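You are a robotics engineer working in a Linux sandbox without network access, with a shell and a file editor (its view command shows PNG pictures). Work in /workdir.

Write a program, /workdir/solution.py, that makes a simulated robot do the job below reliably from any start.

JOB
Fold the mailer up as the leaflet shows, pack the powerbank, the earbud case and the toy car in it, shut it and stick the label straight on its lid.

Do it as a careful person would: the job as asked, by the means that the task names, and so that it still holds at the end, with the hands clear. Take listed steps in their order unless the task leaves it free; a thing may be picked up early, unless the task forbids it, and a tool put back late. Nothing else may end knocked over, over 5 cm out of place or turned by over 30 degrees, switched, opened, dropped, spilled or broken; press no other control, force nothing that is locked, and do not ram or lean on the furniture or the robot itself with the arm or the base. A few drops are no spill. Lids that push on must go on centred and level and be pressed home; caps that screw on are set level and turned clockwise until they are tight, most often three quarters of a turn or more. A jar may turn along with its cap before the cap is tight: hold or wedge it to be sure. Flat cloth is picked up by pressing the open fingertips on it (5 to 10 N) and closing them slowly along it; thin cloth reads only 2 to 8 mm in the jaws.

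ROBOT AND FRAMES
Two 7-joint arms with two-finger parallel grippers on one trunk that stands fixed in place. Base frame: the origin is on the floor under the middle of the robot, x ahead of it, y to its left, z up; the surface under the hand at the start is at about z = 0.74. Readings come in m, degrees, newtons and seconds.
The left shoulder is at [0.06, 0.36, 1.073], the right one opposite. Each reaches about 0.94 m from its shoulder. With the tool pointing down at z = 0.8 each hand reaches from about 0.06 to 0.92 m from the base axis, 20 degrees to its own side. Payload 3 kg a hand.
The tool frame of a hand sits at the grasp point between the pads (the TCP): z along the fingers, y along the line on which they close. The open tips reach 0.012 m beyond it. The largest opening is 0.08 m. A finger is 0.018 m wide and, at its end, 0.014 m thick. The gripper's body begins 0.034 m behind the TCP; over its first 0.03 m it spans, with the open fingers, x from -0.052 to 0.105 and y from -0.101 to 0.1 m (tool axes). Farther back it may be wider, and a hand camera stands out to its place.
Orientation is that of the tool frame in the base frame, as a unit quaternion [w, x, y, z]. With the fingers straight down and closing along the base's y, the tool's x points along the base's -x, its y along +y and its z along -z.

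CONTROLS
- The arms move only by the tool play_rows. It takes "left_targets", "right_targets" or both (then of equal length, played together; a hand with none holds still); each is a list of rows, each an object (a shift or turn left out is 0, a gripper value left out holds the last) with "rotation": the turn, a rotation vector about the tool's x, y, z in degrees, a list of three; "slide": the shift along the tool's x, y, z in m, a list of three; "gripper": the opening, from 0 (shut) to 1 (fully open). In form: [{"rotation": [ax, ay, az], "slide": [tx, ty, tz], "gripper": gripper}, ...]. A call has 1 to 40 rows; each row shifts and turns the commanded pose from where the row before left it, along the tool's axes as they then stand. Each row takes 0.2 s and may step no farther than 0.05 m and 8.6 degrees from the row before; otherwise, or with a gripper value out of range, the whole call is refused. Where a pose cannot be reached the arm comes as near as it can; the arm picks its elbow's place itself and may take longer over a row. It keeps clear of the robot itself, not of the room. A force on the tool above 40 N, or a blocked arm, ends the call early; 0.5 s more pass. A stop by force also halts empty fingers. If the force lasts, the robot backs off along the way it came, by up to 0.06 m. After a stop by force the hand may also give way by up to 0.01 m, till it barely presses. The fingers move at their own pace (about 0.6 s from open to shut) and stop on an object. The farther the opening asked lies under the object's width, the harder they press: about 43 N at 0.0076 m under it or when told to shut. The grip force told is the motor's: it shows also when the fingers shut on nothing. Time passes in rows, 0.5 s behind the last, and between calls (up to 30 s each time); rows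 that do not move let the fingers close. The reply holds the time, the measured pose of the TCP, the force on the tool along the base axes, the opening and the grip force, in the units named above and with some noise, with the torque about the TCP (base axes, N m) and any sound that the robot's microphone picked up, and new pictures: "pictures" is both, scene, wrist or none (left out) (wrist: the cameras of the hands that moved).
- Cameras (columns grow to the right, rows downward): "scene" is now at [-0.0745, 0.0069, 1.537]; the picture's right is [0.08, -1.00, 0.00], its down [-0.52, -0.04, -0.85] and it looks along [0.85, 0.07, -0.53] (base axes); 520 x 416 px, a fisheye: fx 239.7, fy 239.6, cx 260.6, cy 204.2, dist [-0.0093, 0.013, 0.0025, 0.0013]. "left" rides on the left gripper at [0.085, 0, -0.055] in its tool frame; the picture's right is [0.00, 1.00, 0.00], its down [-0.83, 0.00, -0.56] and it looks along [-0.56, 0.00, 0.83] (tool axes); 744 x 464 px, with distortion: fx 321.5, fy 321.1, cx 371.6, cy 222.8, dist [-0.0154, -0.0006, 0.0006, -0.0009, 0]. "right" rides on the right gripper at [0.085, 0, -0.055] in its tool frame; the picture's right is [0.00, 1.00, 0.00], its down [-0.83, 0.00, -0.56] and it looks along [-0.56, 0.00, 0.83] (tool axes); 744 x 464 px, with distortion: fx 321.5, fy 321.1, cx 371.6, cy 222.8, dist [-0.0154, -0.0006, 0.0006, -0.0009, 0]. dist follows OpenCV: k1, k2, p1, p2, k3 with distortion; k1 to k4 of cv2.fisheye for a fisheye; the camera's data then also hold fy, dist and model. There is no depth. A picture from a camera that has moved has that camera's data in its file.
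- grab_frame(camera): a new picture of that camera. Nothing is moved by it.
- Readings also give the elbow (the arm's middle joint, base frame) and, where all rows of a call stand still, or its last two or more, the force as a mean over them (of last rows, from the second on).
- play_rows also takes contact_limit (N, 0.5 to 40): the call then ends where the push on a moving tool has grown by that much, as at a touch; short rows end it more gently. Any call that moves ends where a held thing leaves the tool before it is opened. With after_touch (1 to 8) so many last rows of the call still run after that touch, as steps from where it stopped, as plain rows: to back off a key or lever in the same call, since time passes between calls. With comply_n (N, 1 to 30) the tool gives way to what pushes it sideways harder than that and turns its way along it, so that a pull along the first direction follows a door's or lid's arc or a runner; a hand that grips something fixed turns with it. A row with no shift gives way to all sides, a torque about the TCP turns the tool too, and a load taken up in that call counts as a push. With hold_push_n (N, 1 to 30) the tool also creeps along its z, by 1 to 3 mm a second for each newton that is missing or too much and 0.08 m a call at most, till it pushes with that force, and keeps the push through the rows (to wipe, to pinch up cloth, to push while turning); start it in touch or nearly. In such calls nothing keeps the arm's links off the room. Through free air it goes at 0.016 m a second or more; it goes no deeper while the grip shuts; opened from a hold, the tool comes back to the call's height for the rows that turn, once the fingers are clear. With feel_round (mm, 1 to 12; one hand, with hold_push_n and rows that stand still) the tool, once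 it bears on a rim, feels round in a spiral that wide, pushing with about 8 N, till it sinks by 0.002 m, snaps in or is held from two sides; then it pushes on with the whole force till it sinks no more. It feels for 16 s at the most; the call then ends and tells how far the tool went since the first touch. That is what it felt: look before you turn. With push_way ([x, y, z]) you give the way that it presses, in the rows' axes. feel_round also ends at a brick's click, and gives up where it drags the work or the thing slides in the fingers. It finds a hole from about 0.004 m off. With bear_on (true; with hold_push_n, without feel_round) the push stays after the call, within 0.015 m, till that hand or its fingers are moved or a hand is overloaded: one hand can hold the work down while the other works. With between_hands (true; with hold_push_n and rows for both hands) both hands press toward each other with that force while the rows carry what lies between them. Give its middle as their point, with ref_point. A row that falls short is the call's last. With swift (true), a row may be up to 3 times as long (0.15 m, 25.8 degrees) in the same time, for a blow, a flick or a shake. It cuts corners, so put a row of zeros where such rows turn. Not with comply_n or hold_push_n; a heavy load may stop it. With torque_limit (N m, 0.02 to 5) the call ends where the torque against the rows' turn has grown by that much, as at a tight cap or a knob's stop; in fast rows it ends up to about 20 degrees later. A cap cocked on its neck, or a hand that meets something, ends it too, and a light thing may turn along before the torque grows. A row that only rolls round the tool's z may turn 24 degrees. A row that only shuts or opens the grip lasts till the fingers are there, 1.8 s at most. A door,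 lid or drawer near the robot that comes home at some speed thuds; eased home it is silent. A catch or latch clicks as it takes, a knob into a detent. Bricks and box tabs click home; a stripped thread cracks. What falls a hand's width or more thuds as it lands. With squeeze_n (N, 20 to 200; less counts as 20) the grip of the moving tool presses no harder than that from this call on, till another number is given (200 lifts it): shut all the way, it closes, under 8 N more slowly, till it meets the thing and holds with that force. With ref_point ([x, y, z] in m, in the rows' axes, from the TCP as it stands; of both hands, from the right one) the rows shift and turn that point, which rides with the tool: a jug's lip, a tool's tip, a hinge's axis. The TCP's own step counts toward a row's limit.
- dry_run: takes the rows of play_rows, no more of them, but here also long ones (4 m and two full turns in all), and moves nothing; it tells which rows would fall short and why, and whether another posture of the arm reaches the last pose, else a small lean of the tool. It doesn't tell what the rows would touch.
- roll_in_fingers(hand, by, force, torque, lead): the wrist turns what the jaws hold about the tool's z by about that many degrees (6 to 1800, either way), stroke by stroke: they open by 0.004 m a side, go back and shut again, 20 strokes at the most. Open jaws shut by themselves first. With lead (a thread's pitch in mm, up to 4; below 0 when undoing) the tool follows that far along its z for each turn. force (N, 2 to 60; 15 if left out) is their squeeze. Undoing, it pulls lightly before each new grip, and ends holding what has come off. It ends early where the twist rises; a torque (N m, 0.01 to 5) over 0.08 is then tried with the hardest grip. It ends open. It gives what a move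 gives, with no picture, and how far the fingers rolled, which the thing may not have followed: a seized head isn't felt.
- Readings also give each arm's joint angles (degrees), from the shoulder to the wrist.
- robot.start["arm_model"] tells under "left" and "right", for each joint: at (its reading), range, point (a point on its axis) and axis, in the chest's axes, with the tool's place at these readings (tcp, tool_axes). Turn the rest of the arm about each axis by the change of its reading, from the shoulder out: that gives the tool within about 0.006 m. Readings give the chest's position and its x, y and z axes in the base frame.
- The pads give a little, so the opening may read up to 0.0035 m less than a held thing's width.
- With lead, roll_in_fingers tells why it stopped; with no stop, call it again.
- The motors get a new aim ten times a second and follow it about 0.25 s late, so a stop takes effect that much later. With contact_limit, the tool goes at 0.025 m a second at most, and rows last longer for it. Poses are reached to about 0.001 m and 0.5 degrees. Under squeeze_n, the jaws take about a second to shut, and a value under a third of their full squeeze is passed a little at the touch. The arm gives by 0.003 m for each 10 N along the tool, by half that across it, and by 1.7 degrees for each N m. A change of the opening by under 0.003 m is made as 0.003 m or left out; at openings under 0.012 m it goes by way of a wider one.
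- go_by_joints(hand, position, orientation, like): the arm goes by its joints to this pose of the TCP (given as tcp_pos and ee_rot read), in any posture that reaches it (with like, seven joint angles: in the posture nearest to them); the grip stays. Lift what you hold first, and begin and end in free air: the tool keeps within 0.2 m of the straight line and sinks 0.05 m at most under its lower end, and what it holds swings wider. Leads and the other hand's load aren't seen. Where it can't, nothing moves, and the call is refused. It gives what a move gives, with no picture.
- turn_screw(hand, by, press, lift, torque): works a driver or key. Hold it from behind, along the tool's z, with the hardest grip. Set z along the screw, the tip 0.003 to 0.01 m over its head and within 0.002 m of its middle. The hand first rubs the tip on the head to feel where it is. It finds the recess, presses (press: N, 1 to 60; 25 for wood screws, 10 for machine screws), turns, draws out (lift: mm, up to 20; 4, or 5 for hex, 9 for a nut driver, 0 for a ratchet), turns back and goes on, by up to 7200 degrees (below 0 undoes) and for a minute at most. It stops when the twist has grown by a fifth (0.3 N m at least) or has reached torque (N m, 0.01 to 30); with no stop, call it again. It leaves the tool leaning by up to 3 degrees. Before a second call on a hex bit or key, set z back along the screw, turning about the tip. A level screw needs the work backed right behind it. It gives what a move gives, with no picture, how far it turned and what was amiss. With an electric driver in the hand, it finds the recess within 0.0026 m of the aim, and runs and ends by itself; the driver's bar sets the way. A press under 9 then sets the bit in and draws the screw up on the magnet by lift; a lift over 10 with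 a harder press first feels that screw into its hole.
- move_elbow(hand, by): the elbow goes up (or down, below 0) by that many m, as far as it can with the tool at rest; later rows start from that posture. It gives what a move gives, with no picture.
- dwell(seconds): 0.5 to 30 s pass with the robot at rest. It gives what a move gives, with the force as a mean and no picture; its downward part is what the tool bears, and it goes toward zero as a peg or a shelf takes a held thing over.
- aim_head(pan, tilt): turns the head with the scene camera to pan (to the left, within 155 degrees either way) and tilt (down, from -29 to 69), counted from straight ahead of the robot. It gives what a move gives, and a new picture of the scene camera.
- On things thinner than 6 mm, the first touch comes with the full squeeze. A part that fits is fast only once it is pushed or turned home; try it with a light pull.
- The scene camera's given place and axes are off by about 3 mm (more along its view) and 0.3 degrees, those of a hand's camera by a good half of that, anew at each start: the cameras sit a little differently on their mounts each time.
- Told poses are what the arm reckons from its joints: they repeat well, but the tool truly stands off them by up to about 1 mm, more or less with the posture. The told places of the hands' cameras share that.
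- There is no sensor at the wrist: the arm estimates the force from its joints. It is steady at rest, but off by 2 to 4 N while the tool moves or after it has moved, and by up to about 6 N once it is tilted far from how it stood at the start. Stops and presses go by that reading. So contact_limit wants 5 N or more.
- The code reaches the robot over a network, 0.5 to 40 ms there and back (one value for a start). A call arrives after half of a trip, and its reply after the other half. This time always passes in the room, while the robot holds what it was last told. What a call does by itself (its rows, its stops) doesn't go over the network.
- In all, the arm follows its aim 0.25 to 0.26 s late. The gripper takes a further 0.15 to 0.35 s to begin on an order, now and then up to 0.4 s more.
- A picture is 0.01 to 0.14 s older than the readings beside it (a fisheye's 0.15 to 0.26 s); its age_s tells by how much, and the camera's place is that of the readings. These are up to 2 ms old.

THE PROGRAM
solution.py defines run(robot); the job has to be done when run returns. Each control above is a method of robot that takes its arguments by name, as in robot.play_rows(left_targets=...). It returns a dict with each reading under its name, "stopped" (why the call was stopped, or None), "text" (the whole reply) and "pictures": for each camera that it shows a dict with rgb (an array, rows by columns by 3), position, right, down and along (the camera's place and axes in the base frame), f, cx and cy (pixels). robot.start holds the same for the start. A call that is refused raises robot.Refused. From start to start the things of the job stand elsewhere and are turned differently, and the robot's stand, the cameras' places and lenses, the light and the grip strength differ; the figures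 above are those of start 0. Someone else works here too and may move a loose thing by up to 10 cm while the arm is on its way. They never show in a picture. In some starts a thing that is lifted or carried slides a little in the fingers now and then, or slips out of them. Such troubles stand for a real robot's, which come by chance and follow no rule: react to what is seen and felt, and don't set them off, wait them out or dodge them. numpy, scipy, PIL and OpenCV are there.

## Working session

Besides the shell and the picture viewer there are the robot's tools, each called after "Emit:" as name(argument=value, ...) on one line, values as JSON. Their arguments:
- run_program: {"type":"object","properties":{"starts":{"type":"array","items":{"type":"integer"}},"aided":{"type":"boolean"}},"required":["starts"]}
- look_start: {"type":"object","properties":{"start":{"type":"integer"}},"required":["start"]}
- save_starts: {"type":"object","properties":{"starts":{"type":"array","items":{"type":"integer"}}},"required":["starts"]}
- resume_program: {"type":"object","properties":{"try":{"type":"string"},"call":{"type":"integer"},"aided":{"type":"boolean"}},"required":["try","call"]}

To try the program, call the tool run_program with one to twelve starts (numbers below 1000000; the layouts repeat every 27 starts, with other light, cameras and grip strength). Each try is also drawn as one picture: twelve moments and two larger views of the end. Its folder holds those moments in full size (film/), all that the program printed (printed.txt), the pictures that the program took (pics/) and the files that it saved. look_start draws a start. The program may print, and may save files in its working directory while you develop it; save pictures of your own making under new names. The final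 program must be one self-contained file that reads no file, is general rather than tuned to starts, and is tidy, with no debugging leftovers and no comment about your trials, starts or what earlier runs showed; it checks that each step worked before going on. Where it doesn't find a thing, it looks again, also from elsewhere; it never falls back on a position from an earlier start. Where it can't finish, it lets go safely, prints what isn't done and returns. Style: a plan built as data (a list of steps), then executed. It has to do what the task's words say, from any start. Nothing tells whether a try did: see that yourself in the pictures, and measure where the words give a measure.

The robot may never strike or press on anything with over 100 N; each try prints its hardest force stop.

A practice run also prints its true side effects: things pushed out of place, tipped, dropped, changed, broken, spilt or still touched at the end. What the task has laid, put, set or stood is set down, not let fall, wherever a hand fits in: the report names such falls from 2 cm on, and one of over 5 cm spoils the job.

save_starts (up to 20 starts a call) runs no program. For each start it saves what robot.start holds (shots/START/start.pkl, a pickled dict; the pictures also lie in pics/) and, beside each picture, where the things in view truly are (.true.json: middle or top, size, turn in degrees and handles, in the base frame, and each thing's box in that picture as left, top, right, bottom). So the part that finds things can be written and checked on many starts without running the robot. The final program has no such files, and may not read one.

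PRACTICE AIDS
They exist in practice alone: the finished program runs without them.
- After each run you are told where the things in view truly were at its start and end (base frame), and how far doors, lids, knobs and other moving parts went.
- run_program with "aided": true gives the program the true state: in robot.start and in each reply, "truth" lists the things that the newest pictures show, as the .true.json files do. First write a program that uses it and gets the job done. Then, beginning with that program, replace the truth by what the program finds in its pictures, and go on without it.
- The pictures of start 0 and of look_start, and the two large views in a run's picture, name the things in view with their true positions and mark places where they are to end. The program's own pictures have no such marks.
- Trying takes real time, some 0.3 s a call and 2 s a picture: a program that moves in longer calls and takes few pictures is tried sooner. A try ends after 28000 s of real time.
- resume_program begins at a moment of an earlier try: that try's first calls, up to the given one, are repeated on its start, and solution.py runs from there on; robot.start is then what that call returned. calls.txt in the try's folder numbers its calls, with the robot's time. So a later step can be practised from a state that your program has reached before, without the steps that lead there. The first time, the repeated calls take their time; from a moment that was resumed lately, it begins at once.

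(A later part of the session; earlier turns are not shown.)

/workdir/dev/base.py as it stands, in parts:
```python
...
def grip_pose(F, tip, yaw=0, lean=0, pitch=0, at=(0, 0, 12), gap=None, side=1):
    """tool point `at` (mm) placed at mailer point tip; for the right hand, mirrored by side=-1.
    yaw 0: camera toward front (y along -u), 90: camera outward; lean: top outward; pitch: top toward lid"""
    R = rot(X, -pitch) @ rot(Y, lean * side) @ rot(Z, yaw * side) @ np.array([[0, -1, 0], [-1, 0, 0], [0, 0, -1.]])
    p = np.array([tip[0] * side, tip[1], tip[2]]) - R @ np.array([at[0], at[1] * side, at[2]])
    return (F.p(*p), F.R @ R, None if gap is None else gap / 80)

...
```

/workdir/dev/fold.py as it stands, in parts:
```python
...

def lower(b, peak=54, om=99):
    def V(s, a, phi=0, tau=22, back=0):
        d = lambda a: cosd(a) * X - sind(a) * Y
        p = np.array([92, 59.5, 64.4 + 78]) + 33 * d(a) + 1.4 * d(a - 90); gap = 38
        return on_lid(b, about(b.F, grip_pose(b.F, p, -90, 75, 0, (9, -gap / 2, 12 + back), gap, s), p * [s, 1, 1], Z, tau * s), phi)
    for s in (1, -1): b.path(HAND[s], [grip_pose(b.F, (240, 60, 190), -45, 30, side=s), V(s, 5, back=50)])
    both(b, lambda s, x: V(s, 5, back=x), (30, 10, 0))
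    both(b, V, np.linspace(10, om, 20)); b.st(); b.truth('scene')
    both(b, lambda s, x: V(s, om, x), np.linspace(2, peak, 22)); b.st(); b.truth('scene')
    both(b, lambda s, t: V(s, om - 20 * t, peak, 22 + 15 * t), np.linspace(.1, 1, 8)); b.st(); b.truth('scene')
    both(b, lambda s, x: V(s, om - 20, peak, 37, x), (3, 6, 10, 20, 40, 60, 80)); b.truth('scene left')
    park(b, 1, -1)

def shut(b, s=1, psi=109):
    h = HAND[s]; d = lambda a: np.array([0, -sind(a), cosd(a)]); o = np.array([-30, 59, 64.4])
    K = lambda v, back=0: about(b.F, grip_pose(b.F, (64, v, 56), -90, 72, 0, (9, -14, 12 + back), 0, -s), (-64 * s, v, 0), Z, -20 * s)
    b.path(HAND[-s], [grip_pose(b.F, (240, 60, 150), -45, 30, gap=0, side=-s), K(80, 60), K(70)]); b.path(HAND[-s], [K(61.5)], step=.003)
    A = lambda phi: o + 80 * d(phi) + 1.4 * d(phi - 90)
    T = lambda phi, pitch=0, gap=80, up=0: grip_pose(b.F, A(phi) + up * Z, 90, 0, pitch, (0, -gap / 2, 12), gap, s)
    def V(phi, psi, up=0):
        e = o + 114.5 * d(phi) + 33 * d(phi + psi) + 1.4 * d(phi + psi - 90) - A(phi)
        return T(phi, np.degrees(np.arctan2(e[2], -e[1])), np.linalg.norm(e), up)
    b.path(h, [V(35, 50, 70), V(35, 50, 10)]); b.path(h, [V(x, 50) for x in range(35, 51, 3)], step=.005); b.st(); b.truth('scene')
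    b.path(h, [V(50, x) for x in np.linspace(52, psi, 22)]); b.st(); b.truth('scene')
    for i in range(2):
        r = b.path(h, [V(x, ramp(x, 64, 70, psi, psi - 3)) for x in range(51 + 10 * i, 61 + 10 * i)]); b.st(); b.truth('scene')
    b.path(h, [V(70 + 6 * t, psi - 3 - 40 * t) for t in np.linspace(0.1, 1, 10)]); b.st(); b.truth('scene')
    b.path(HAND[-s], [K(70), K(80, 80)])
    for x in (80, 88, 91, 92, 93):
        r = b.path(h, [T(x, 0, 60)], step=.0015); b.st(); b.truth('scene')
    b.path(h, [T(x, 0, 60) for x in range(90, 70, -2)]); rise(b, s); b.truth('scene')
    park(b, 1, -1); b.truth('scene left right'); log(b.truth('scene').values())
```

```bash
cd /workdir && cat dev/mock.py && cat dev/mrun.py dev/boxed.py
```

```text
"""My own rough model of the job, built from measurements; only for designing motions."""
import numpy as np, mujoco, cv2, copy, pickle
from scipy.spatial.transform import Rotation as Rot
from scipy.spatial import ConvexHull
TZ = 0.74
def prism(poly, z0=-1.4, z1=1.4): return [(x, y, z) for x, y in poly for z in (z0, z1)]
def rect(a, b, c, d): return [(a, c), (b, c), (b, d), (a, d)]
def box(x0, x1, y0, y1, z0, z1): return prism(rect(x0, x1, y0, y1), z0, z1)
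def cyl(r, z0, z1, x=0, y=0): return prism([(x + r * np.cos(a), y + r * np.sin(a)) for a in np.arange(12) * np.pi / 6], z0, z1)
WING = [(0, 4), (14, 8), (27, 14), (38, 23), (47, 34), (52, 44), (54, 53), (54, 90), (0, 108)]
def panels():
    P = [('base', None, (0, 0), None, [rect(-94.5, 94.5, -59, 59)] + [r for s in (1, -1) for r in (rect(s * 99.5, s * 103, -59, 59), rect(s * 94.5, s * 99.5, -18, 18), rect(s * 94.5, s * 99.5, 44, 59), rect(s * 94.5, s * 99.5, -44, -59))], 0)]
    for n, t in (('front', -1), ('back', 1)):
        P.append((n + ' wall', 'base', (0, 59 * t), (t, 0, 0), [rect(-100, 100, 0, 63 * t)], 200))
        for m, s in (('right', 1), ('left', -1)):
            P.append((f'{m} {n} ear', n + ' wall', (100 * s, 0), (0, -s, 0), [[(s * a, t * b) for a, b in [(0, 3), (55, 3), (55, 44.5), (30, 57.5), (0, 60)]]], 57))
    P.append(('lid', 'back wall', (0, 63), (1, 0, 0), [rect(-92, 92, 0, 114.5)], 184))
    P.append(('tuck flap', 'lid', (0, 114.5), (1, 0, 0), [[(-87, 0), (87, 0), (87, 37), (81, 51), (67, 57), (-67, 57), (-81, 51), (-87, 37)]], 174))
    for m, s in (('right', 1), ('left', -1)):
        P.append((m + ' lid wing', 'lid', (92 * s, 0), (0, -s, 0), [[(s * a, b) for a, b in WING]], 104))
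        P.append((m + ' outer wall', 'base', (103 * s, 0), (0, -s, 0), [rect(0, 63 * s, -60.5, 60.5)], 121))
        P.append((m + ' wall top', m + ' outer wall', (63 * s, 0), (0, -s, 0), [rect(0, 7 * s, -56, 56)], 118))
        P.append((m + ' inner wall', m + ' wall top', (7 * s, 0), (0, -s, 0), [[(0, -56), (61 * s, -53), (61 * s, 53), (0, 56)]], 112))
    return P
HAND = {'body': [(x * a, y * b, z) for a, b, z in ((20, 100, -34), (31, 101, -75), (31, 95, -100)) for x in (1, -1) for y in (1, -1)],
        'block': box(-52, -28, -16, 16, -80, -45), 'cam': box(70, 110, -22, 22, -90, -48), 'mount': box(25, 80, -20, 20, -105, -80),
        'link7': cyl(45, -260, -100), 'bump': box(-25, 25, -85, 0, -150, -115)}
TIP = [(x * a, y, z) for a, y, z in ((9, 0, -5.5), (9, 0, 10), (7.5, 0, 12), (7, 13, 12), (8.5, 13, 10), (9, 14, -5.5)) for x in (1, -1)]
TIP = box(-9, 9, 0, 14, -5.5, 12)
FING = [(x * a, y, z) for a, y, z in ((9, 2, -5.5), (9, 14, -5.5), (10, 24, -22), (10, 26, -34), (10, 2, -34)) for x in (1, -1)]
f3 = lambda v: ' '.join('%.6g' % x for x in np.ravel(v))
def wq(R): x, y, z, w = Rot.from_matrix(R).as_quat(); return np.array([w, x, y, z])
def qm(q): return Rot.from_quat([q[1], q[2], q[3], q[0]]).as_matrix()

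class Mock:
    class Refused(Exception): pass
    def __init__(s, pose=(0.47, 0.0, -90), my=0.22 / 200, ty=17, keep=0.53, cap=200, mu_tip=0.8, mu_card=0.68, mu_table=0.42, items=(), latch=True, edge=0.09, feeder=None):
        s.my, s.ty, s.keep, s.cap, s.use_latch = my, ty, keep, cap, latch
        meshes = []; s.shapes = {}
        def geom(name, pts, col, **a):
            pts = np.array(pts, float) / 1000; s.shapes[name] = (pts, col)
            meshes.append(f'<mesh name="{name}" vertex="{f3(pts)}"/>')
            lo, hi = pts.min(0), pts.max(0)
            isbox = len(pts) == 8 and all(len(set(pts[:, k])) == 2 for k in range(3))
            shape = f'type="box" pos="{f3((lo + hi) / 2)}" size="{f3((hi - lo) / 2)}"' if isbox else f'type="mesh" mesh="{name}"'
            return f'<geom name="{name}" {shape} ' + ' '.join(f'{k}="{v}"' for k, v in a.items()) + '/>'
        s.P = P = panels()
        def body(n):
            _, par, o, ax, polys, ln = next(p for p in P if p[0] == n)
            x = f'<body name="{n}" pos="{f3([pose[0], pose[1], TZ + .0014])}" euler="0 0 {pose[2]}"><freejoint/>' if par is None else \
                f'<body name="{n}" pos="{f3([o[0] / 1000, o[1] / 1000, 0])}"><joint name="{n}" axis="{f3(ax)}" damping="0.004" armature="1e-4" range="-100 178" frictionloss="{ln * 1e-4}" solreffriction="0.004 1" solimpfriction="0.99 0.999 0.001"/>'
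            col = (150, 170, 40) if 'ear' in n else (170, 130, 60) if 'wing' in n or 'flap' in n else (110, 170, 90) if 'inner' in n else (150, 140, 30)
            for i, p in enumerate(polys): x += geom(f'{n}#{i}', prism(p), col, density=170, friction=mu_card)
            return x + ''.join(body(p[0]) for p in P if p[1] == n) + '</body>'
        world = body('base'); acts = eqs = ''
        for n, c, yaw, size in items:
            a, b, h = np.array(size) / 2
            world += f'<body name="{n}" pos="{f3([c[0], c[1], TZ + h / 1000])}" euler="0 0 {yaw}"><freejoint/>' + geom(n + '#', box(-a, a, -b, b, -h, h), (120, 120, 240), mass=0.06, friction=.5) + '</body>'
        for h, y in (('left', .36), ('right', -.36)):
            at = f'pos="0.5 {y} 1.05" quat="0 0 1 0"'; H = h[0].upper(); col = (235, 235, 235) if h == 'left' else (190, 215, 245)
            world += f'<body name="{h}m" mocap="true" {at}><site name="{h}m"/></body><body name="{h}" {at} gravcomp="1"><joint name="{h}" type="free"/><site name="{h}"/><inertial pos="0 0 0" mass="2" diaginertia=".01 .01 .01"/>'
            for n, pts in HAND.items(): world += geom(f'{H}.{n}', pts, col, friction=.4, mass=0)
            for k in (0, 1):
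                world += f'<body name="{h}f{k}" euler="0 0 {180 * k}" gravcomp="1"><joint name="{h}f{k}" type="slide" axis="0 1 0" range="0 0.04" solreflimit="0.004 1" solimplimit="0.99 0.999 0.001" damping="100" armature="1"/>' + \
                    geom(f'{H}.tip{k}', TIP, (60, 60, 60), friction=mu_tip, mass=.01, condim=4) + geom(f'{H}.fing{k}', FING, col, friction=.5, mass=.01) + '</body>'
            world += '</body>'
            for g, kp in zip(np.eye(6), (4500, 4500, 3100, 34, 34, 34)): acts += f'<position site="{h}" refsite="{h}m" gear="{f3(g)}" kp="{kp}"/>'
            acts += f'<position name="{h}g" joint="{h}f0" kp="22000" forcerange="-86 86"/>'
            eqs += f'<joint joint1="{h}f0" joint2="{h}f1" solref="0.004 1"/>'
        for m, sg in (('right', 1), ('left', -1)):
            eqs += f'<connect name="{m}latch" body1="{m} inner wall" body2="base" anchor="{sg * 0.063} 0 0" active="false" solref="0.01 1"/>'
        table = geom('table', box((pose[0] - edge) * 1000, 1100, -700, 700, 700, 740), (150, 185, 210), friction=mu_table, priority=1)
        if feeder: table += geom('feeder', np.array(box(-60, 60, -59, 59, 740, 815)) @ Rot.from_euler('z', feeder[2], degrees=True).as_matrix().T + [feeder[0] * 1000, feeder[1] * 1000, 0], (50, 50, 50))
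        xml = f'''<mujoco><option timestep="0.002" iterations="30" tolerance="1e-7" integrator="implicitfast" cone="elliptic" impratio="10"/><default><geom solref="0.005 1" solimp="0.97 0.995 0.0005"/></default>
        <asset>{''.join(meshes)}</asset><worldbody>{table}{world}</worldbody><equality>{eqs}</equality><actuator>{acts}</actuator>
        <contact><exclude body1="leftf0" body2="leftf1"/><exclude body1="rightf0" body2="rightf1"/></contact></mujoco>'''
        s.m = m = mujoco.MjModel.from_xml_string(xml); s.d = d = mujoco.MjData(m)
        s.cmd, s.g, s.gnow, s.bear = {}, {}, {}, {}
        for h in ('left', 'right'):
            a = m.joint(h).dofadr[0]; m.dof_damping[a:a + 3] = 150; m.dof_damping[a + 3:a + 6] = 1
            for k in (0, 1): d.joint(f'{h}f{k}').qpos = .04
            s.g[h] = s.gnow[h] = .04; d.actuator(h + 'g').ctrl = .04
            i = m.body(h + 'm').mocapid[0]; s.cmd[h] = (d.mocap_pos[i].copy(), qm(d.mocap_quat[i]))
        s.H = [p[0] for p in P[1:]]; s.len = np.array([p[5] for p in P[1:]], float)
        s.jid = np.array([m.joint(n).id for n in s.H]); s.qa = m.jnt_qposadr[s.jid]
        s.rest = np.zeros(len(s.H)); s.peak = np.zeros(len(s.H))
        s.gname = [m.geom(i).name for i in range(m.ngeom)]
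        s.bid = {h: m.body(h).id for h in ('left', 'right')}
        s.ghand = np.array([{'L.': 1, 'R.': 2}.get(n[:2], 0) for n in s.gname])
        s.film = []; s.notes = {}; s.tag = ''; s.sound = False; s.peakf = {}
        s.tick(); s.start = s.reply(); s.start['truth'] = s.truth()
    def angles(s): return dict(zip(s.H, np.degrees(s.d.qpos[s.qa])))
    def set_fold(s, **kw):
        for n, (ang, rest, peak) in kw.items():
            for i, k in enumerate(s.H):
                if n.replace('_', ' ') in k and (n != 'lid' or k == 'lid'): s.d.qpos[s.qa[i]] = np.radians(ang); s.rest[i] = rest; s.peak[i] = peak
    def tick(s):
        m, d = s.m, s.d
        q = np.degrees(d.qpos[s.qa]); s.peak = np.maximum(s.peak, np.abs(q))
        back = np.minimum(s.ty + (1 - s.keep) * np.maximum(s.peak - s.ty, 0), s.cap)
        s.rest = np.clip(s.rest, q - back, q + back)
        m.qpos_spring[s.qa] = np.radians(s.rest); m.jnt_stiffness[s.jid] = s.my * s.len / np.radians(back)
        for k, h in enumerate(('left', 'right')):
            s.gnow[h] += np.clip(s.g[h] - s.gnow[h], -.00067, .00067); d.ctrl[7 * k + 6] = s.gnow[h] - (0.004 if s.gnow[h] <= 0 and d.joint(h + 'f0').qpos[0] > .002 else 0)
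        mujoco.mj_step(m, d, 5)
    def forces(s, note=False):
        F = np.zeros((3, 3)); f = np.zeros(6); d = s.d
        g = d.contact.geom; hh = s.ghand[g]
        for i in np.nonzero(hh.any(1))[0]:
            mujoco.mj_contactForce(s.m, d, i, f); w = f[:3] @ d.contact.frame[i].reshape(3, 3)
            F[hh[i, 0]] -= w; F[hh[i, 1]] += w
            if note and f[0] > 0.05:
                k = tuple(sorted(s.gname[j].split('#')[0].rstrip('01') for j in g[i])); o = s.notes.get(k, (0, d.time)); s.notes[k] = (max(o[0], f[0]), o[1], d.time)
        return {'left': F[1], 'right': F[2]}
    def latches(s):
        for n, sg in (('right', 1), ('left', -1)):
            e = s.m.equality(n + 'latch').id
            if s.d.eq_active[e] or not s.use_latch: continue
            b, w = s.d.body('base'), s.d.body(n + ' inner wall')
            p = b.xmat.reshape(3, 3).T @ (w.xpos + w.xmat.reshape(3, 3) @ [sg * .063, 0, 0] - b.xpos)
            if abs(p[0] - sg * .0965) < .002 and p[2] < .0015:
                s.m.eq_data[e, 3:6] = [sg * .096, 0, 0]; s.d.eq_active[e] = 1; s.sound = True
    def aim(s, h, p, R):
        i = 0 if h == 'left' else 1
        s.d.mocap_pos[i] = p; mujoco.mju_mat2Quat(s.d.mocap_quat[i], np.ascontiguousarray(R).ravel()); s.cmd[h] = (p, R)
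    def pose(s, h): return s.d.xpos[s.bid[h]].copy(), s.d.xmat[s.bid[h]].reshape(3, 3).copy()
    def settle(s, t, push={}):
        for i in range(int(t * 100)): s.beat(push)
    def beat(s, push={}):
        s.tick(); n = int(round(s.d.time * 100))
        if n % 2 == 0 or not hasattr(s, 'F'): s.F = s.forces(n % 10 == 0); s.latches()
        if n % 20 == 0: s.film.append((s.d.time, s.tag, s.d.qpos.copy()))
        for h, (nn, way) in {**s.bear, **push}.items():
            p, R = s.cmd[h]; z = R @ way; s.aim(h, p + z * np.clip((nn + s.F[h] @ z) * 0.0015, -.016, .016) * .01, R)
        for h in s.F: s.peakf[h] = max(s.peakf.get(h, 0), np.linalg.norm(s.F[h]))
    def reply(s, stopped=None):
        r = {'stopped': stopped, 'text': (stopped or '') + ('\nsound: a click' if s.sound else ''), 'clock': s.d.time, 'pictures': {}}; F = s.forces(); s.sound = False
        r['text'] = r['text'].strip() or 'clock'
        for h in ('left', 'right'):
            p, R = s.pose(h)
            r.update({h + '_joint angles': '', h + '_ft_torque': '', h + '_tcp_pos': p.tolist(), h + '_ee_rot': wq(R).tolist(), h + '_ft_force': F[h].tolist(), h + '_width': 2 * s.d.joint(h + 'f0').qpos[0], h + '_grip_force': -s.d.actuator(h + 'g').force[0] / 2})
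        return r
    def play_rows(s, left_targets=None, right_targets=None, contact_limit=None, hold_push_n=None, bear_on=False, squeeze_n=None, pictures=None, push_way=None):
        T = {h: t for h, t in (('left', left_targets), ('right', right_targets)) if t}
        n = len(next(iter(T.values()))); assert 1 <= n <= 40 and all(len(t) == n for t in T.values())
        for h, t in T.items():
            s.bear.pop(h, None)
            for r in t: assert np.linalg.norm(r.get('slide', 0)) <= .05 and np.linalg.norm(r.get('rotation', 0)) <= 8.6 and 0 <= r.get('gripper', 0) <= 1, r
            if squeeze_n: s.m.actuator(h + 'g').forcerange[0] = -2 * np.clip(squeeze_n, 20, 43)
        push = {h: (hold_push_n, np.array(push_way or [0, 0, 1.])) for h in T} if hold_push_n else {}
        F0 = s.forces(); stop = None
        for i in range(n):
            D = {h: (s.cmd[h][1] @ np.array(t[i].get('slide', [0, 0, 0]), float), np.radians(t[i].get('rotation', [0, 0, 0]))) for h, t in T.items()}
            k = 20
            if contact_limit: k = max(k, int(max(np.linalg.norm(x[0]) for x in D.values()) / .025 * 100))
            for h, t in T.items():
                if 'gripper' in t[i]:
                    if np.linalg.norm(D[h][0]) < 1e-7 and np.linalg.norm(D[h][1]) < 1e-7: k = max(k, int(abs(t[i]['gripper'] * .04 - s.gnow[h]) / .00067) + 10)
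                    s.g[h] = t[i]['gripper'] * .04
            dR = {h: Rot.from_rotvec(D[h][1] / k).as_matrix() for h in T}
            for j in range(k):
                for h in T: s.aim(h, s.cmd[h][0] + D[h][0] / k, s.cmd[h][1] @ dR[h])
                s.beat(push)
                for h in T:
                    if np.linalg.norm(s.F[h]) > 40: stop = f'stopped in row {i + 1} ({h} hand): force over 40 N'
                    elif contact_limit and np.linalg.norm(D[h][0]) > 1e-7 and -(s.F[h] - F0[h]) @ D[h][0] / np.linalg.norm(D[h][0]) > contact_limit: stop = f'stopped in row {i + 1} ({h} hand): the force on the tool changed by as much as was asked'
                if stop: break
            if stop: break
        if stop and '40 N' in stop:
            s.bear = {}
            for h in T: s.aim(h, *s.pose(h))
        s.settle(1.0 if push else 0.5, {} if stop else push)
        if bear_on and not stop: s.bear.update(push)
        return s.reply(stop)
    def dwell(s, seconds): s.settle(seconds); return s.reply()
    def go_by_joints(s, hand, position, orientation, like=None):
        p, R = s.cmd[hand]; rv = Rot.from_matrix(R.T @ qm(orientation)).as_rotvec(); s.bear.pop(hand, None)
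        for t in np.linspace(0, 1, 200): s.aim(hand, p + (np.array(position) - p) * t, R @ Rot.from_rotvec(rv * t).as_matrix()); s.beat()
        return s.dwell(.5)
    def truth(s):
        b = s.d.body('base'); R = b.xmat.reshape(3, 3)
        return [{'name': 'mailer', 'centre': b.xpos.round(4).tolist(), 'yaw': round(float(np.degrees(np.arctan2(R[1, 0], R[0, 0]))), 1), 'tilt': round(float(np.degrees(np.arccos(min(1, R[2, 2])))))}] + [{'name': 'mailer ' + n, 'now': round(float(a), 1)} for n, a in s.angles().items()]
    def grab_frame(s, camera): return {'truth': s.truth(), 'pictures': {}, 'text': '', 'stopped': None}
    def gap(s):
        """least distance between the two hands over the film since the last report"""
        d = mujoco.MjData(s.m); best = (1, '')
        for t, tag, q in s.film[getattr(s, 'seen', 0)::2]:
            d.qpos[:] = q; mujoco.mj_kinematics(s.m, d)
            for i in np.nonzero(s.ghand == 1)[0]:
                for j in np.nonzero(s.ghand == 2)[0]:
                    if np.linalg.norm(d.geom_xpos[i] - d.geom_xpos[j]) < s.m.geom_rbound[i] + s.m.geom_rbound[j] + .06:
                        best = min(best, (mujoco.mj_geomDistance(s.m, d, i, j, .1, None), f'{s.gname[i]}-{s.gname[j]}@{t:.1f}'))
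        s.seen = len(s.film); return '%.0f %s' % (best[0] * 1000, best[1])
    def arms(s):
        import arm
        d = mujoco.MjData(s.m); out = {'lim': (999, ''), 'arm': (9, ''), 'err': (0, '')}
        if not hasattr(s, 'Q'): s.Q = {h: arm.HOME[h].copy() for h in s.bid}
        for t, tag, q in s.film[getattr(s, 'seen', 0)::2]:
            d.qpos[:] = q; mujoco.mj_kinematics(s.m, d); C = {}
            for h, b in s.bid.items():
                s.Q[h], e = arm.ik(h, d.xpos[b], d.xmat[b].reshape(3, 3), s.Q[h]); mg = arm.margin(s.Q[h])
                out['lim'] = min(out['lim'], (round(mg.min()), f'{h[0]}J{mg.argmin() + 1}={s.Q[h][mg.argmin()]:.0f}@{t:.1f}')); out['err'] = max(out['err'], (round(e * 1000), f'{h[0]}@{t:.1f}'))
                C[h] = arm.spheres(h, s.Q[h])
            g, nm = arm.gap(C['left'], C['right']); out['arm'] = min(out['arm'], (round(float(g), 3), f'{nm}@{t:.1f}'))
        return str(out)
    def report(s):
        x = ' '.join(f'{a}|{b}:{f[0]:.1f}@{f[1]:.1f}-{f[2]:.1f}' for (a, b), f in s.notes.items()) + ' peak ' + str({h[0]: round(float(f)) for h, f in s.peakf.items()}) + '\n    ' + s.arms() + ' gap ' + s.gap(); s.notes = {}; s.peakf = {}; return x
    def draw(s, q=None, az=-20, el=35, size=(400, 320), scale=900, at=None, hide=()):
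        d = mujoco.MjData(s.m); d.qpos[:] = s.d.qpos if q is None else q; mujoco.mj_kinematics(s.m, d)
        a, e = np.radians([az, el]); fw = np.array([np.cos(a) * np.cos(e), np.sin(a) * np.cos(e), -np.sin(e)]); rt = np.array([np.sin(a), -np.cos(a), 0]); C = np.stack([rt, np.cross(fw, rt), fw])
        c = d.body('base').xpos + d.body('base').xmat.reshape(3, 3) @ (np.array(at if at is not None else [0, 30, 70]) / 1000)
        W, H = size; im = np.full((H, W, 3), 250, np.uint8); zb = np.full((H, W), 1e9, np.float32)
        if not hasattr(s, 'faces'):
            s.faces = {}
            for n, (pts, col) in s.shapes.items():
                eq = np.unique(ConvexHull(pts).equations.round(6), axis=0); s.faces[n] = [(e[:3], pts[np.abs(pts @ e[:3] + e[3]) < 2e-5]) for e in eq]
        for n, (pts, col) in s.shapes.items():
            if any(k in n for k in hide): continue
            b = s.m.geom(n).bodyid[0]; R = C @ d.xmat[b].reshape(3, 3); o = C @ (d.xpos[b] - c)
            for nr, v in s.faces[n]:
                nr = R @ nr
                if nr[2] > -0.02: continue
                v = (v @ R.T + o) * scale + [W / 2, H / 2, 0]
                x0, y0 = np.maximum(v[:, :2].min(0).astype(int) - 1, 0); x1, y1 = np.minimum(v[:, :2].max(0).astype(int) + 2, (W, H))
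                if x1 <= x0 or y1 <= y0: continue
                poly = cv2.convexHull(((v[:, :2] - [x0, y0]) * 16).astype(np.int32)); mk = np.zeros((y1 - y0, x1 - x0), np.uint8)
                cv2.fillConvexPoly(mk, poly, 1, 8, 4); cv2.polylines(mk, [poly], True, 2, 1, 8, 4)
                z = v[0, 2] - (nr[0] * (np.arange(x0, x1)[None] - v[0, 0]) + nr[1] * (np.arange(y0, y1)[:, None] - v[0, 1])) / nr[2]; z = np.clip(z, v[:, 2].min(), v[:, 2].max())
                ok = (mk > 0) & (z < zb[y0:y1, x0:x1]); zb[y0:y1, x0:x1][ok] = z[ok]
                sh = np.array(col) * (0.6 + 0.4 * abs(nr @ [.35, .6, .72])); sub = im[y0:y1, x0:x1]; sub[ok] = sh; sub[ok & (mk == 2)] = sh * .5
        return im
    def strip(s, path, t0=0, t1=1e9, n=12, cols=4, views=({},), tag=None, **kw):
        F = [f for f in s.film if t0 <= f[0] <= t1 and (tag is None or tag in f[1])]; ims = []
        for i in np.linspace(0, len(F) - 1, n).astype(int):
            col = [s.draw(F[i][2], **{**kw, **v}) for v in views]; cv2.putText(col[0], '%.1f %s' % F[i][:2], (4, 14), 0, .45, (0, 0, 200), 1); ims.append(np.vstack(col))
        ims += [ims[0] * 0] * (-len(ims) % cols)
        cv2.imwrite(path, np.vstack([np.hstack(ims[i:i + cols]) for i in range(0, len(ims), cols)]))
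    def save(s, path): pickle.dump(s, open(path, 'wb'))
def load(path): return pickle.load(open(path, 'rb'))
"""python3 dev/mrun.py from|- step[,step] [k=v ...]"""
import sys,time,os; sys.path.insert(0,'dev')
import base, mock, pickle
base.log=print
from base import *
exec(open('dev/fold.py').read())
kw={a.split('=')[0]:eval(a.split('=',1)[1]) for a in sys.argv[3:]}
view=kw.pop('view',{})
os.makedirs('/tmp/ck',exist_ok=True)
if sys.argv[1]=='-':
    r=mock.Mock(**kw); b=Bot(r); b.F=Fr(kw.get('pose',[0.47,0]),-90)
else:
    b=pickle.load(open(f'/tmp/ck/{sys.argv[1]}.pkl','rb')); r=b.r
t0=r.d.time
for n in sys.argv[2].split(';'):
    print('==',n); r.tag=n.split('(')[0]; t=time.time()
    T=r.truth()[0]; b.F=frame(T)
    eval(n if '(' in n else n+'(b)'); print('   ',r.report(),'%.0fs'%(time.time()-t))
    pickle.dump(b,open(f'/tmp/ck/{r.tag}.pkl','wb'))
r.strip('v/a.png',**{'t0':t0+3,'n':16,'scale':750,'size':(400,300),**view})
import sys,pickle; sys.path.insert(0,'dev')
import base, mock, mujoco
base.log=print
from base import *
old=pickle.load(open('/tmp/ck/second.pkl','rb')).r
F=Fr((.458,.019),-90)
r=mock.Mock(pose=(.458,.019,-90),edge=.137,feeder=(.604,-.24,-58),items=[(n,F.p(u,1,0),0,s) for n,u,s in (('bank',4,(78,36,21)),('case',-42,(58,44,23)),('car',46,(70,30,24)))])
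r.d.qpos[r.qa]=old.d.qpos[old.qa]; r.rest=old.rest.copy(); r.peak=old.peak.copy()
for n in ('bank','case','car'): r.d.qpos[r.m.jnt_qposadr[r.m.body(n).jntadr[0]]+2]+=.003
for m,sg in (('right',1),('left',-1)):
    e=r.m.equality(m+'latch').id; r.m.eq_data[e]=old.m.eq_data[old.m.equality(m+'latch').id]; r.d.eq_active[e]=1
r.set_fold(back_wall=(88,88,100),front_wall=(88,88,100))
b=Bot(r); b.F=F; r.dwell(2); b.truth()
b.joints(L,*grip_pose(F,(270,-20,150),45,side=-1)[:2]); b.joints(R_,*grip_pose(F,(270,-20,150),45)[:2]); b.truth(); r.report()
pickle.dump(b,open('/tmp/ck/boxed.pkl','wb'))
```

```bash
cd /workdir && cat dev/arm.py dev/vis.py dev/lay.py dev/lay2.py; ls /tmp/ck; ls runs | tail -5
```

```text
import numpy as np, pickle
from scipy.spatial.transform import Rotation as Rot
AM = pickle.load(open('/workdir/shots/0/start.pkl', 'rb'))['arm_model']
CH = np.array([0, 0, 1.0728]); RANGE = np.array(AM['left']['range'])
M = {h: {k: np.array(v, float) for k, v in a.items()} for h, a in AM.items()}
HOME = {h: np.array([0, -15, 0, 130, 0, 65, 0.]) for h in M}
def rod(a, t):
    K = np.array([[0, -a[2], a[1]], [a[2], 0, -a[0]], [-a[1], a[0], 0]]); return np.eye(3) + np.sin(t) * K + (1 - np.cos(t)) * K @ K
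def fk(h, q):
    m = M[h]; R = np.eye(3); t = CH.copy(); P = []; A = []
    for p, a, d in zip(m['point'], m['axis'], np.radians(q - m['at'])):
        P.append(R @ p + t); A.append(R @ a); S = rod(a / np.linalg.norm(a), d); t = t + R @ (p - S @ p); R = R @ S
    return R @ m['tcp'] + t, R @ m['tool_axes'].T, np.array(P), np.array(A)
def margin(q): return np.minimum(q - RANGE[:, 0], RANGE[:, 1] - q)
def ik(h, p, R, q, n=30):
    q = q.copy()
    for i in range(n):
        a, S, P, A = fk(h, q); e = np.r_[p - a, Rot.from_matrix(R @ S.T).as_rotvec() * .2]
        if i > 1 and np.linalg.norm(e) < 3e-4: break
        J = np.vstack([np.cross(A, a - P).T, A.T * .2]); Ji = J.T @ np.linalg.inv(J @ J.T + 1e-4 * np.eye(6))
        mg = margin(q); z = np.sign(RANGE.mean(1) - q) * np.maximum(0, 25 - mg) * .004; z[2] -= np.radians(q[2]) * .03
        dq = Ji @ e + (z - Ji @ (J @ z)) * (i < 3); q = np.clip(q + np.degrees(dq) / max(1, np.abs(dq).max() / .3), RANGE[:, 0], RANGE[:, 1])
    return q, np.linalg.norm(e)
def spheres(h, q):
    p, R, P, A = fk(h, q); S = []
    def seg(n, a, b, r, k): S.extend((n, a + (b - a) * t, r) for t in np.linspace(0, 1, k))
    T = lambda *x: p + R @ np.array(x) / 1000
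    seg('upper', P[1], P[3], .065, 5); seg('fore', P[3], P[4], .06, 8); seg('wrist', P[4] - A[5] * .06, P[4] + A[5] * .06, .055, 3)
    seg('l6', P[4], T(0, 0, -207), .05, 3); seg('l7', T(0, 0, -130), T(0, 0, -240), .047, 4)
    seg('body', T(0, -70, -66), T(0, 70, -66), .036, 7); seg('cam', T(88, 0, -69), T(60, 0, -90), .028, 2); seg('block', T(-34, 0, -62), T(-34, 0, -62), .022, 1); seg('bump', T(0, -58, -132), T(0, -58, -132), .03, 1)
    return S
def gap(a, b):
    D = np.linalg.norm(np.array([x[1] for x in a])[:, None] - np.array([x[1] for x in b]), axis=2) - np.array([x[2] for x in a])[:, None] - np.array([x[2] for x in b])
    i, j = np.unravel_index(D.argmin(), D.shape); return D[i, j], a[i][0] + '-' + b[j][0]
import numpy as np, cv2, pickle, json
def project(pic, P):
    P = np.asarray(P, float)
    d = P - pic['position']
    x, y, z = d @ np.asarray(pic['right']), d @ np.asarray(pic['down']), d @ np.asarray(pic['along'])
    k = pic['dist']
    if pic['model'] == 'fisheye':
        r = np.hypot(x, y) + 1e-12
        t = np.arctan2(r, z); t2 = t * t
        s = t * (1 + t2 * (k[0] + t2 * (k[1] + t2 * (k[2] + t2 * k[3])))) / r
        a, b = x * s, y * s
    else:
        z = np.maximum(z, 1e-4)
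        x, y = x / z, y / z
        r2 = np.minimum(x * x + y * y, 4)
        s = 1 + r2 * (k[0] + r2 * (k[1] + r2 * k[4]))
        a = x * s + 2 * k[2] * x * y + k[3] * (r2 + 2 * x * x)
        b = y * s + k[2] * (r2 + 2 * y * y) + 2 * k[3] * x * y
    return np.stack([pic['f'] * a + pic['cx'], pic['fy'] * b + pic['cy']], -1)
def ortho(pic, c, yaw, z, ur, vr, res):
    u = np.array([np.cos(np.radians(yaw)), np.sin(np.radians(yaw)), 0]); v = np.array([-u[1], u[0], 0])
    U, V = np.meshgrid(np.arange(ur[0], ur[1], res), np.arange(vr[1], vr[0], -res))
    P = np.array([c[0], c[1], z]) + U[..., None] * u + V[..., None] * v
    m = project(pic, P).astype(np.float32)
    return cv2.remap(np.ascontiguousarray(pic['rgb']), m[..., 0], m[..., 1], cv2.INTER_CUBIC)
def loadpic(path):
    p = json.load(open(path.replace('.png', '.json')))
    p['rgb'] = cv2.imread(path)[..., ::-1].copy()
    for k in ('position', 'right', 'down', 'along', 'dist'): p[k] = np.array(p[k])
    return p
import sys; sys.path.insert(0,'dev')
from vis import *
ims=[]
for s in range(27):
    p=loadpic(f'shots/{s}/pics/000_scene.png')
    im=ortho(p,[0,0],-90,0.74,(-0.85,0.75),(0.15,1.25),0.005)[...,::-1].copy()
    cv2.putText(im,str(s),(4,16),0,0.6,(0,0,255),2)
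    for x in (0.3,0.5,0.7,0.9): cv2.line(im,(165,int((1.25-x)/0.005)),(175,int((1.25-x)/0.005)),(255,255,255),1)
    ims.append(im)
ims+= [ims[0]*0]*3
cv2.imwrite('v/a.png',np.vstack([np.hstack(ims[i:i+5]) for i in range(0,30,5)]))
import sys,glob; sys.path.insert(0,'dev')
from vis import *
for s in range(27):
    T={}
    for f in glob.glob(f'shots/{s}/pics/*.true.json'):
        for t in json.load(open(f))['things']: T[t['name']]=t
    p=loadpic(f'shots/{s}/pics/000_scene.png')
    im=ortho(p,[0,0],-90,0.74,(-0.4,0.4),(0.2,0.55),0.002).astype(float)
    g=np.median(np.log(im[...,1]+1),axis=1); d=g[:-3]-g[3:]; e=0.55-(np.argmax(d)+1.5)*0.002
    f=T.get('label feeder'); l=[t for n,t in T.items() if 'leaf' in n or 'card' in n or 'instr' in n]
    print(s,'edge %.3f'%e,'blank',T['mailer']['centre'][:2],T['mailer']['yaw'],'feeder',f and (round(f['centre'][0]-e,2),f['centre'][:2],f['yaw']),[(t['name'],t['centre'][:2],t['yaw']) for t in l])
print(T.keys())
back.pkl
back0.pkl
back1.pkl
back2.pkl
back3.pkl
boxed.pkl
draw.pkl
draw2.pkl
drop_front.pkl
drop_side.pkl
ears.pkl
flap.pkl
flap1.pkl
flap2.pkl
front1.pkl
front2.pkl
grab_front.pkl
grab_side.pkl
lower.pkl
park.pkl
second.pkl
shift.pkl
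shut.pkl
side1.pkl
side2.pkl
side3.pkl
tilt_test.pkl
unwedge.pkl
unwing.pkl
wing.pkl
038_start25
039_start25
040_start25
041_start25
042_start25
```

```bash
cd /workdir && python3 - <<'E'
import re
s=open('dev/fold.py').read()
s=s.replace("def shut(b, s=1, psi=109):","def shut(b, s=1, psi=111, u=-15):").replace("o = np.array([-30, 59, 64.4])","o = np.array([u, 59, 64.4])")
s=s.replace("grip_pose(b.F, (64, v, 56), -90, 72, 0, (9, -14, 12 + back), 0, -s), (-64 * s, v, 0), Z, -20 * s)","grip_pose(b.F, (64, v, 56), -90, 76, 0, (9, -14, 12 + back), 0, -s), (-64 * s, v, 0), Z, -20 * s)")
s=s.replace("def lower(b, peak=54, om=99)","def lower(b, peak=52, om=99)")
open('dev/fold.py','w').write(s)
E
python3 dev/mrun.py boxed "flap1;grab_side(b,-1);wing(b,1);drop_side(b,-1);grab_side(b,1);wing(b,-1);drop_side(b,1);lower;shut" "view=dict(n=20,el=15,az=-60)" 2>&1 | cut -c1-420
```

```text
== flap1
 t14 L[-270.0 -20.0 162.0] f[0 0 0] w80 R[78.0 60.0 220.9] f[0 -0 0] w2
 t19 L[-270.0 -20.0 162.0] f[0 0 0] w80 R[78.0 0.7 169.3] f[0 -1 5] w3
     >  BW=89 FW=88 L=11 TF=91 [[0.4581, 0.019, 0.7414], -90.0, 0]
     >  BW=90 FW=88 TF=44 [[0.4581, 0.0189, 0.7414], -90.0, 0]
    R.tip|tuck flap:8.2@13.1-22.1 peak {'l': 0, 'r': 9}
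    {'lim': (15, 'lJ4=159@10.0'), 'arm': (0.294, 'body-cam@16.4'), 'err': (0, 'r@9.6')} gap 1000  3s
== grab_side(b,-1)
    L.tip|left outer wall:26.7@27.3-27.9 L.tip|left inner wall:21.8@27.3-27.9 peak {'l': 6, 'r': 0}
    {'lim': (10, 'lJ4=164@24.4'), 'arm': (0.152, 'body-body@25.2'), 'err': (0, 'r@27.6')} gap 1000  1s
== wing(b,1)
 t37 L[-101.5 -40.5 55.6] f[-5 1 -0] w9 R[99.7 46.7 137.1] f[4 -0 1] w45
     >  BW=91 FW=88 L=1 RLW=99 TF=42 [[0.4591, 0.0201, 0.7417], -89.5, 0]
     >  BW=91 FW=88 RLW=48 TF=42 [[0.4582, 0.0182, 0.7414], -90.0, 0]
    L.tip|left outer wall:27.7@28.0-40.0 L.tip|left inner wall:42.8@28.0-40.0 R.tip|right lid wing:3.9@32.7-38.4 peak {'l': 6, 'r': 4}
    {'lim': (25, 'rJ4=149@28.0'), 'arm': (0.128, 'body-body@37.2'), 'err': (0, 'r@40.0')} gap 1000  6s
== drop_side(b,-1)
     peak {'l': 2, 'r': 0}
    {'lim': (10, 'lJ4=164@42.2'), 'arm': (0.232, 'body-body@41.0'), 'err': (0, 'r@42.2')} gap 1000  0s
== grab_side(b,1)
    R.tip|right outer wall:25.2@48.4-49.0 R.tip|right inner wall:22.0@48.4-49.0 peak {'l': 0, 'r': 3}
    {'lim': (10, 'lJ4=164@42.6'), 'arm': (0.123, 'body-body@46.2'), 'err': (0, 'r@49.0')} gap 1000  1s
== wing(b,-1)
 t58 L[-99.7 46.7 137.1] f[-4 0 1] w45 R[101.5 -40.4 55.3] f[4 0 -1] w9
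     >  BW=91 FW=88 LLW=99 L=2 RLW=46 TF=40 [[0.4591, 0.0169, 0.7417], -90.5, 0]
     >  BW=91 FW=88 LLW=48 L=1 RLW=46 TF=40 [[0.4581, 0.0188, 0.7416], -90.0, 0]
    R.tip|right outer wall:27.3@49.1-60.9 R.tip|right inner wall:40.7@49.1-60.9 L.tip|left lid wing:4.0@53.7-59.4 peak {'l': 6, 'r': 5}
    {'lim': (14, 'lJ4=160@49.2'), 'arm': (0.128, 'body-body@58.0'), 'err': (0, 'r@60.8')} gap 1000  5s
== drop_side(b,1)
     peak {'l': 0, 'r': 2}
    {'lim': (13, 'rJ4=161@63.0'), 'arm': (0.233, 'body-body@61.0'), 'err': (0, 'r@63.4')} gap 1000  0s
== lower
 t76 L[-95.2 49.7 136.9] f[-4 0 -0] w38 R[95.2 49.6 136.9] f[4 -0 -0] w38
     >  BW=91 FW=88 LLW=97 RLW=97 TF=40 [[0.4581, 0.0188, 0.7414], -90.0, 0]
 t81 L[-95.2 -3.6 101.2] f[-4 -0 1] w38 R[95.2 -3.6 101.1] f[4 -0 1] w38
     >  BW=92 FW=88 LLW=97 L=51 RLW=97 TF=40 [[0.4581, 0.0188, 0.7414], -90.0, 0]
 t83 L[-99.1 -2.4 102.1] f[1 1 1] w38 R[99.0 -2.4 102.2] f[-1 1 1] w38
     >  BW=92 FW=88 LLW=88 L=52 RLW=88 TF=40 [[0.4581, 0.0188, 0.7414], -90.0, 0]
     >  BW=92 FW=88 LLW=87 L=46 RLW=87 TF=40 [[0.4581, 0.0188, 0.7414], -90.0, 0]
    R.tip|right lid wing:4.1@73.3-82.0 L.tip|left lid wing:4.1@73.4-82.0 L.tip|lid:2.5@82.1-83.2 R.tip|lid:2.7@82.1-83.6 peak {'l': 4, 'r': 4}
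    {'lim': (14, 'rJ4=160@63.6'), 'arm': (0.144, 'body-body@82.8'), 'err': (0, 'r@90.8')} gap 1000  3s
== shut
 t103 L[-72.2 79.4 50.2] f[0 0 0] w0 R[-15.0 -28.2 137.3] f[-0 -0 2] w62
     >  BW=92 FW=88 LLW=87 L=47 RLW=87 TF=53 [[0.4578, 0.0188, 0.7414], -90.0, 0]
 t107 L[-72.4 80.0 50.2] f[-0 3 0] w-0 R[-14.9 -25.1 125.2] f[0 -4 4] w41
     >  BW=92 FW=88 LLW=87 L=49 RLW=87 TF=105 [[0.4614, 0.0186, 0.7414], -89.9, 0]
 t110 L[-72.3 80.0 50.2] f[-0 3 0] w-0 R[-14.9 -34.1 110.0] f[0 -4 5] w41
     >  BW=92 FW=88 LLW=88 L=58 RLW=88 TF=105 [[0.4614, 0.0186, 0.7414], -89.9, 0]
 t112 L[-72.3 80.0 50.2] f[-0 3 0] w-0 R[-15.0 -41.0 93.5] f[0 -4 5] w43
     >  BW=92 FW=88 LLW=88 L=68 RLW=88 TF=102 [[0.4614, 0.0186, 0.7414], -89.9, 0]
 t115 L[-72.3 79.6 50.2] f[-0 1 0] w-0 R[-15.0 -49.1 89.1] f[-0 2 7] w58
     >  BW=92 FW=81 LLW=88 L=73 RLW=88 TF=96 [[0.4611, 0.0186, 0.7414], -89.7, 0]
 t118 L[-145.1 124.4 69.5] f[0 0 0] w0 R[-15.0 -48.8 93.7] f[-0 3 6] w60
     >  BW=92 FW=81 LLW=88 L=77 RLW=88 TF=95 [[0.4611, 0.0187, 0.7414], -89.7, 0]
 t120 L[-145.1 124.4 69.5] f[0 0 0] w0 R[-15.0 -50.6 82.5] f[0 1 6] w60
     >  BW=92 FW=81 LLW=88 L=85 RLW=89 TF=92 [[0.4611, 0.0187, 0.7414], -89.7, 0]
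 t121 L[-145.1 124.4 69.5] f[0 0 0] w0 R[-15.0 -50.9 78.4] f[0 1 6] w60
     >  BW=92 FW=81 LLW=89 L=88 RLW=89 TF=90 [[0.4611, 0.0187, 0.7414], -89.7, 0]
 t121 L[-145.1 124.4 69.5] f[0 0 0] w0 R[-15.0 -50.9 77.1] f[0 0 6] w60
     >  BW=92 FW=81 LLW=89 L=89 RLW=89 TF=90 [[0.4611, 0.0187, 0.7414], -89.7, 0]
 t122 L[-145.1 124.4 69.5] f[0 0 0] w0 R[-15.0 -51.0 76.1] f[0 0 8] w60
     >  BW=92 FW=81 LLW=89 L=90 RLW=89 TF=89 [[0.4611, 0.0187, 0.7414], -89.7, 0]
     >  BW=92 FW=82 LLW=89 L=89 RLW=89 TF=89 [[0.4611, 0.0187, 0.7414], -89.7, 0]
     >  BW=92 FW=82 LLW=89 L=89 RLW=89 TF=90 [[0.4611, 0.0187, 0.7414], -89.7, 0]
     >  BW=92 FW=82 LLW=89 L=89 RLW=89 TF=90 [[0.4611, 0.0187, 0.7414], -89.7, 0]
dict_values([{'name': 'mailer', 'centre': [0.4611, 0.0187, 0.7414], 'yaw': -89.7, 'tilt': 0}, {'name': 'mailer front wall', 'now': 81.7}, {'name': 'mailer right front ear', 'now': 89.5}, {'name': 'mailer left front ear', 'now': 89.5}, {'name': 'mailer back wall', 'now': 91.5}, {'name': 'mailer right back ear', 'now': 89.7}, {'name': 'mailer left back ear', 'now': 89.7}, {'name': 'mailer lid', 'now': 89.0}, {'name': '
    R.tip|tuck flap:5.3@100.4-112.5 L.tip|back wall:2.6@104.9-114.9 R.tip|lid:5.0@105.0-122.2 peak {'l': 4, 'r': 10}
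    {'lim': (15, 'lJ4=159@133.0'), 'arm': (0.04, 'cam-body@100.2'), 'err': (0, 'r@99.8')} gap 38 L.cam-R.body@100.2 7s
```

View /workdir/v/a.png

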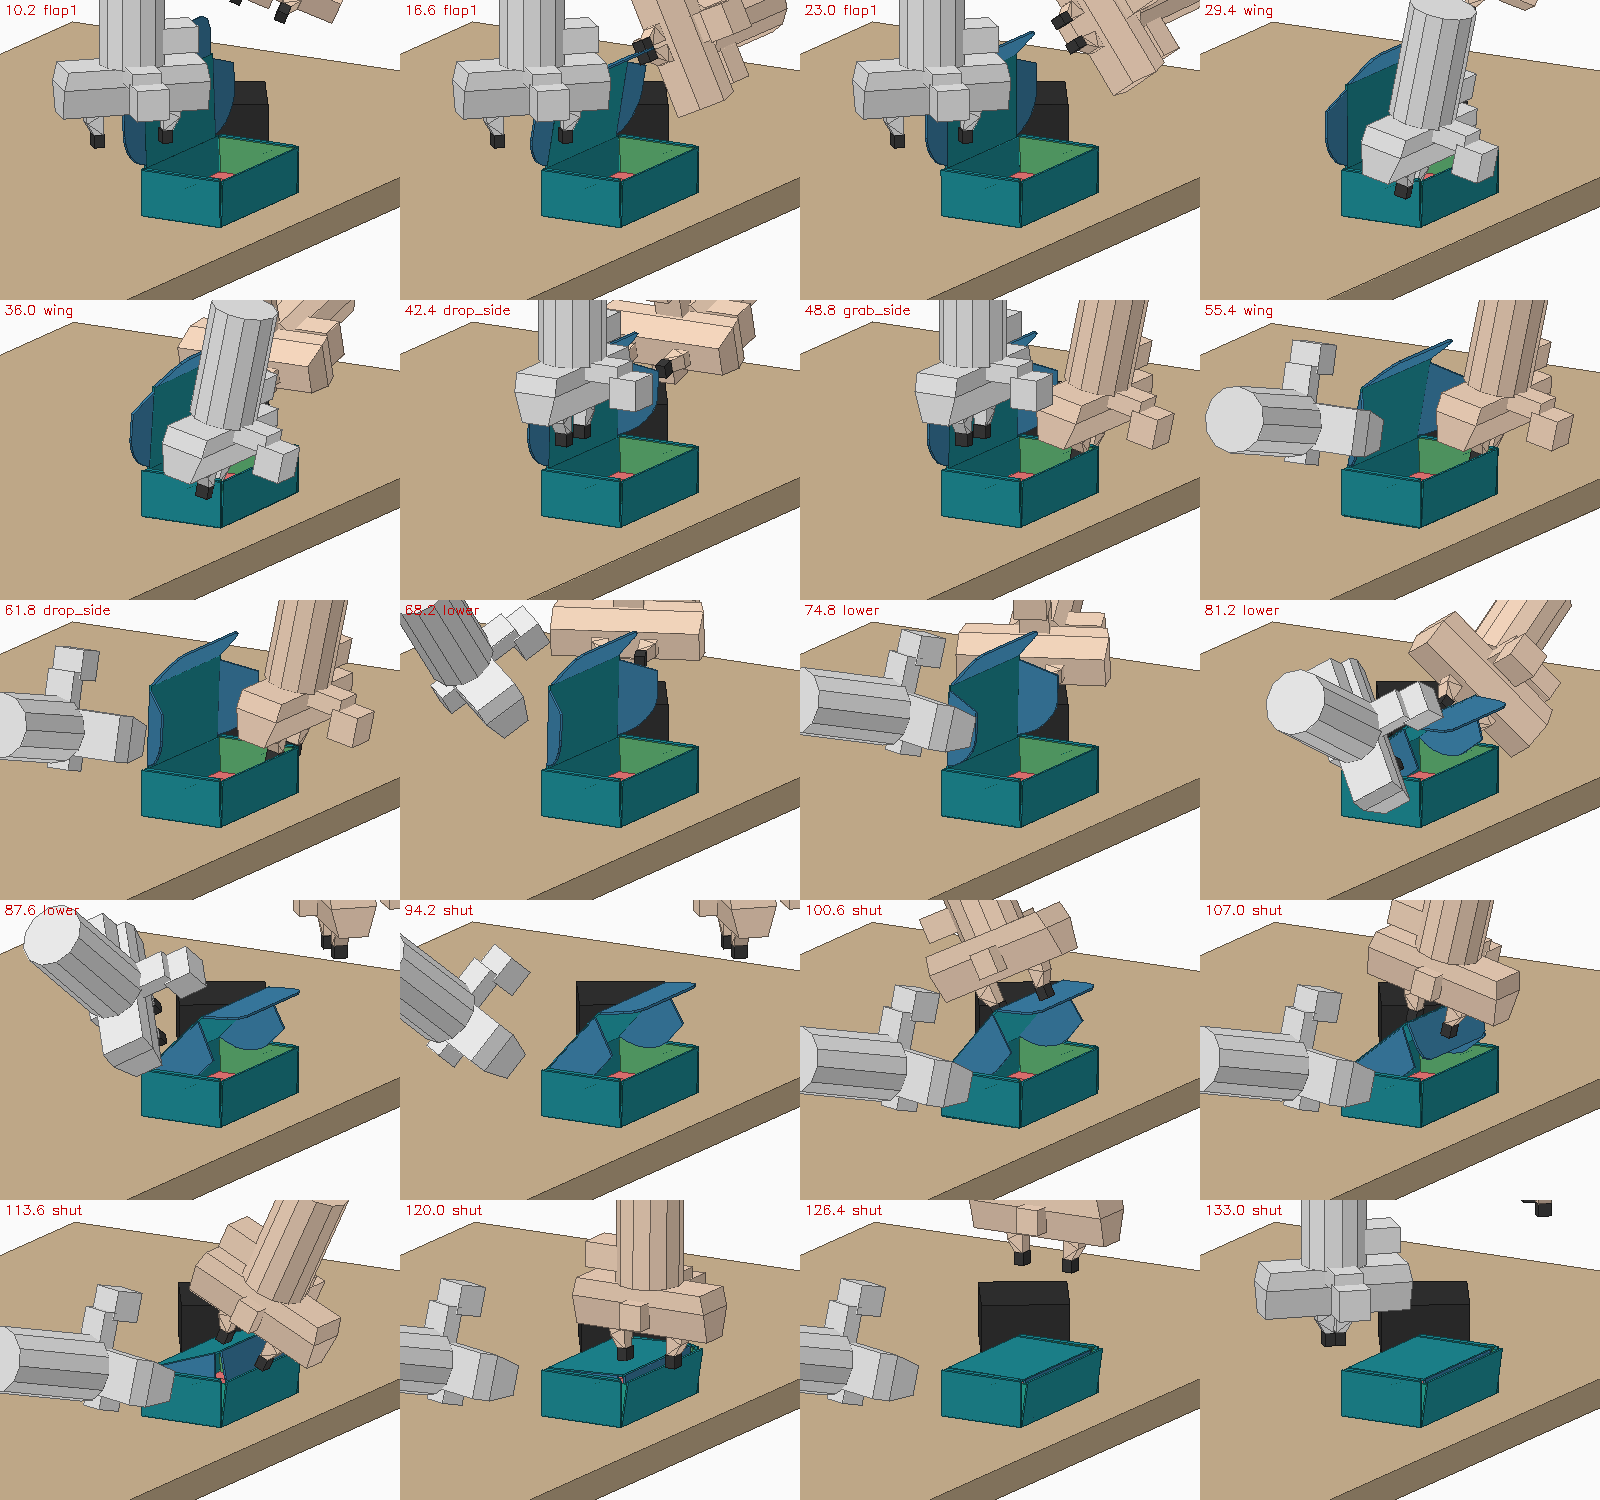

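```bash
cd /workdir && dev/mk "flap1;grab_side(b,-1);wing(b,1);drop_side(b,-1);grab_side(b,1);wing(b,-1);drop_side(b,1);lower;shut"
```

```text
(no output)
```

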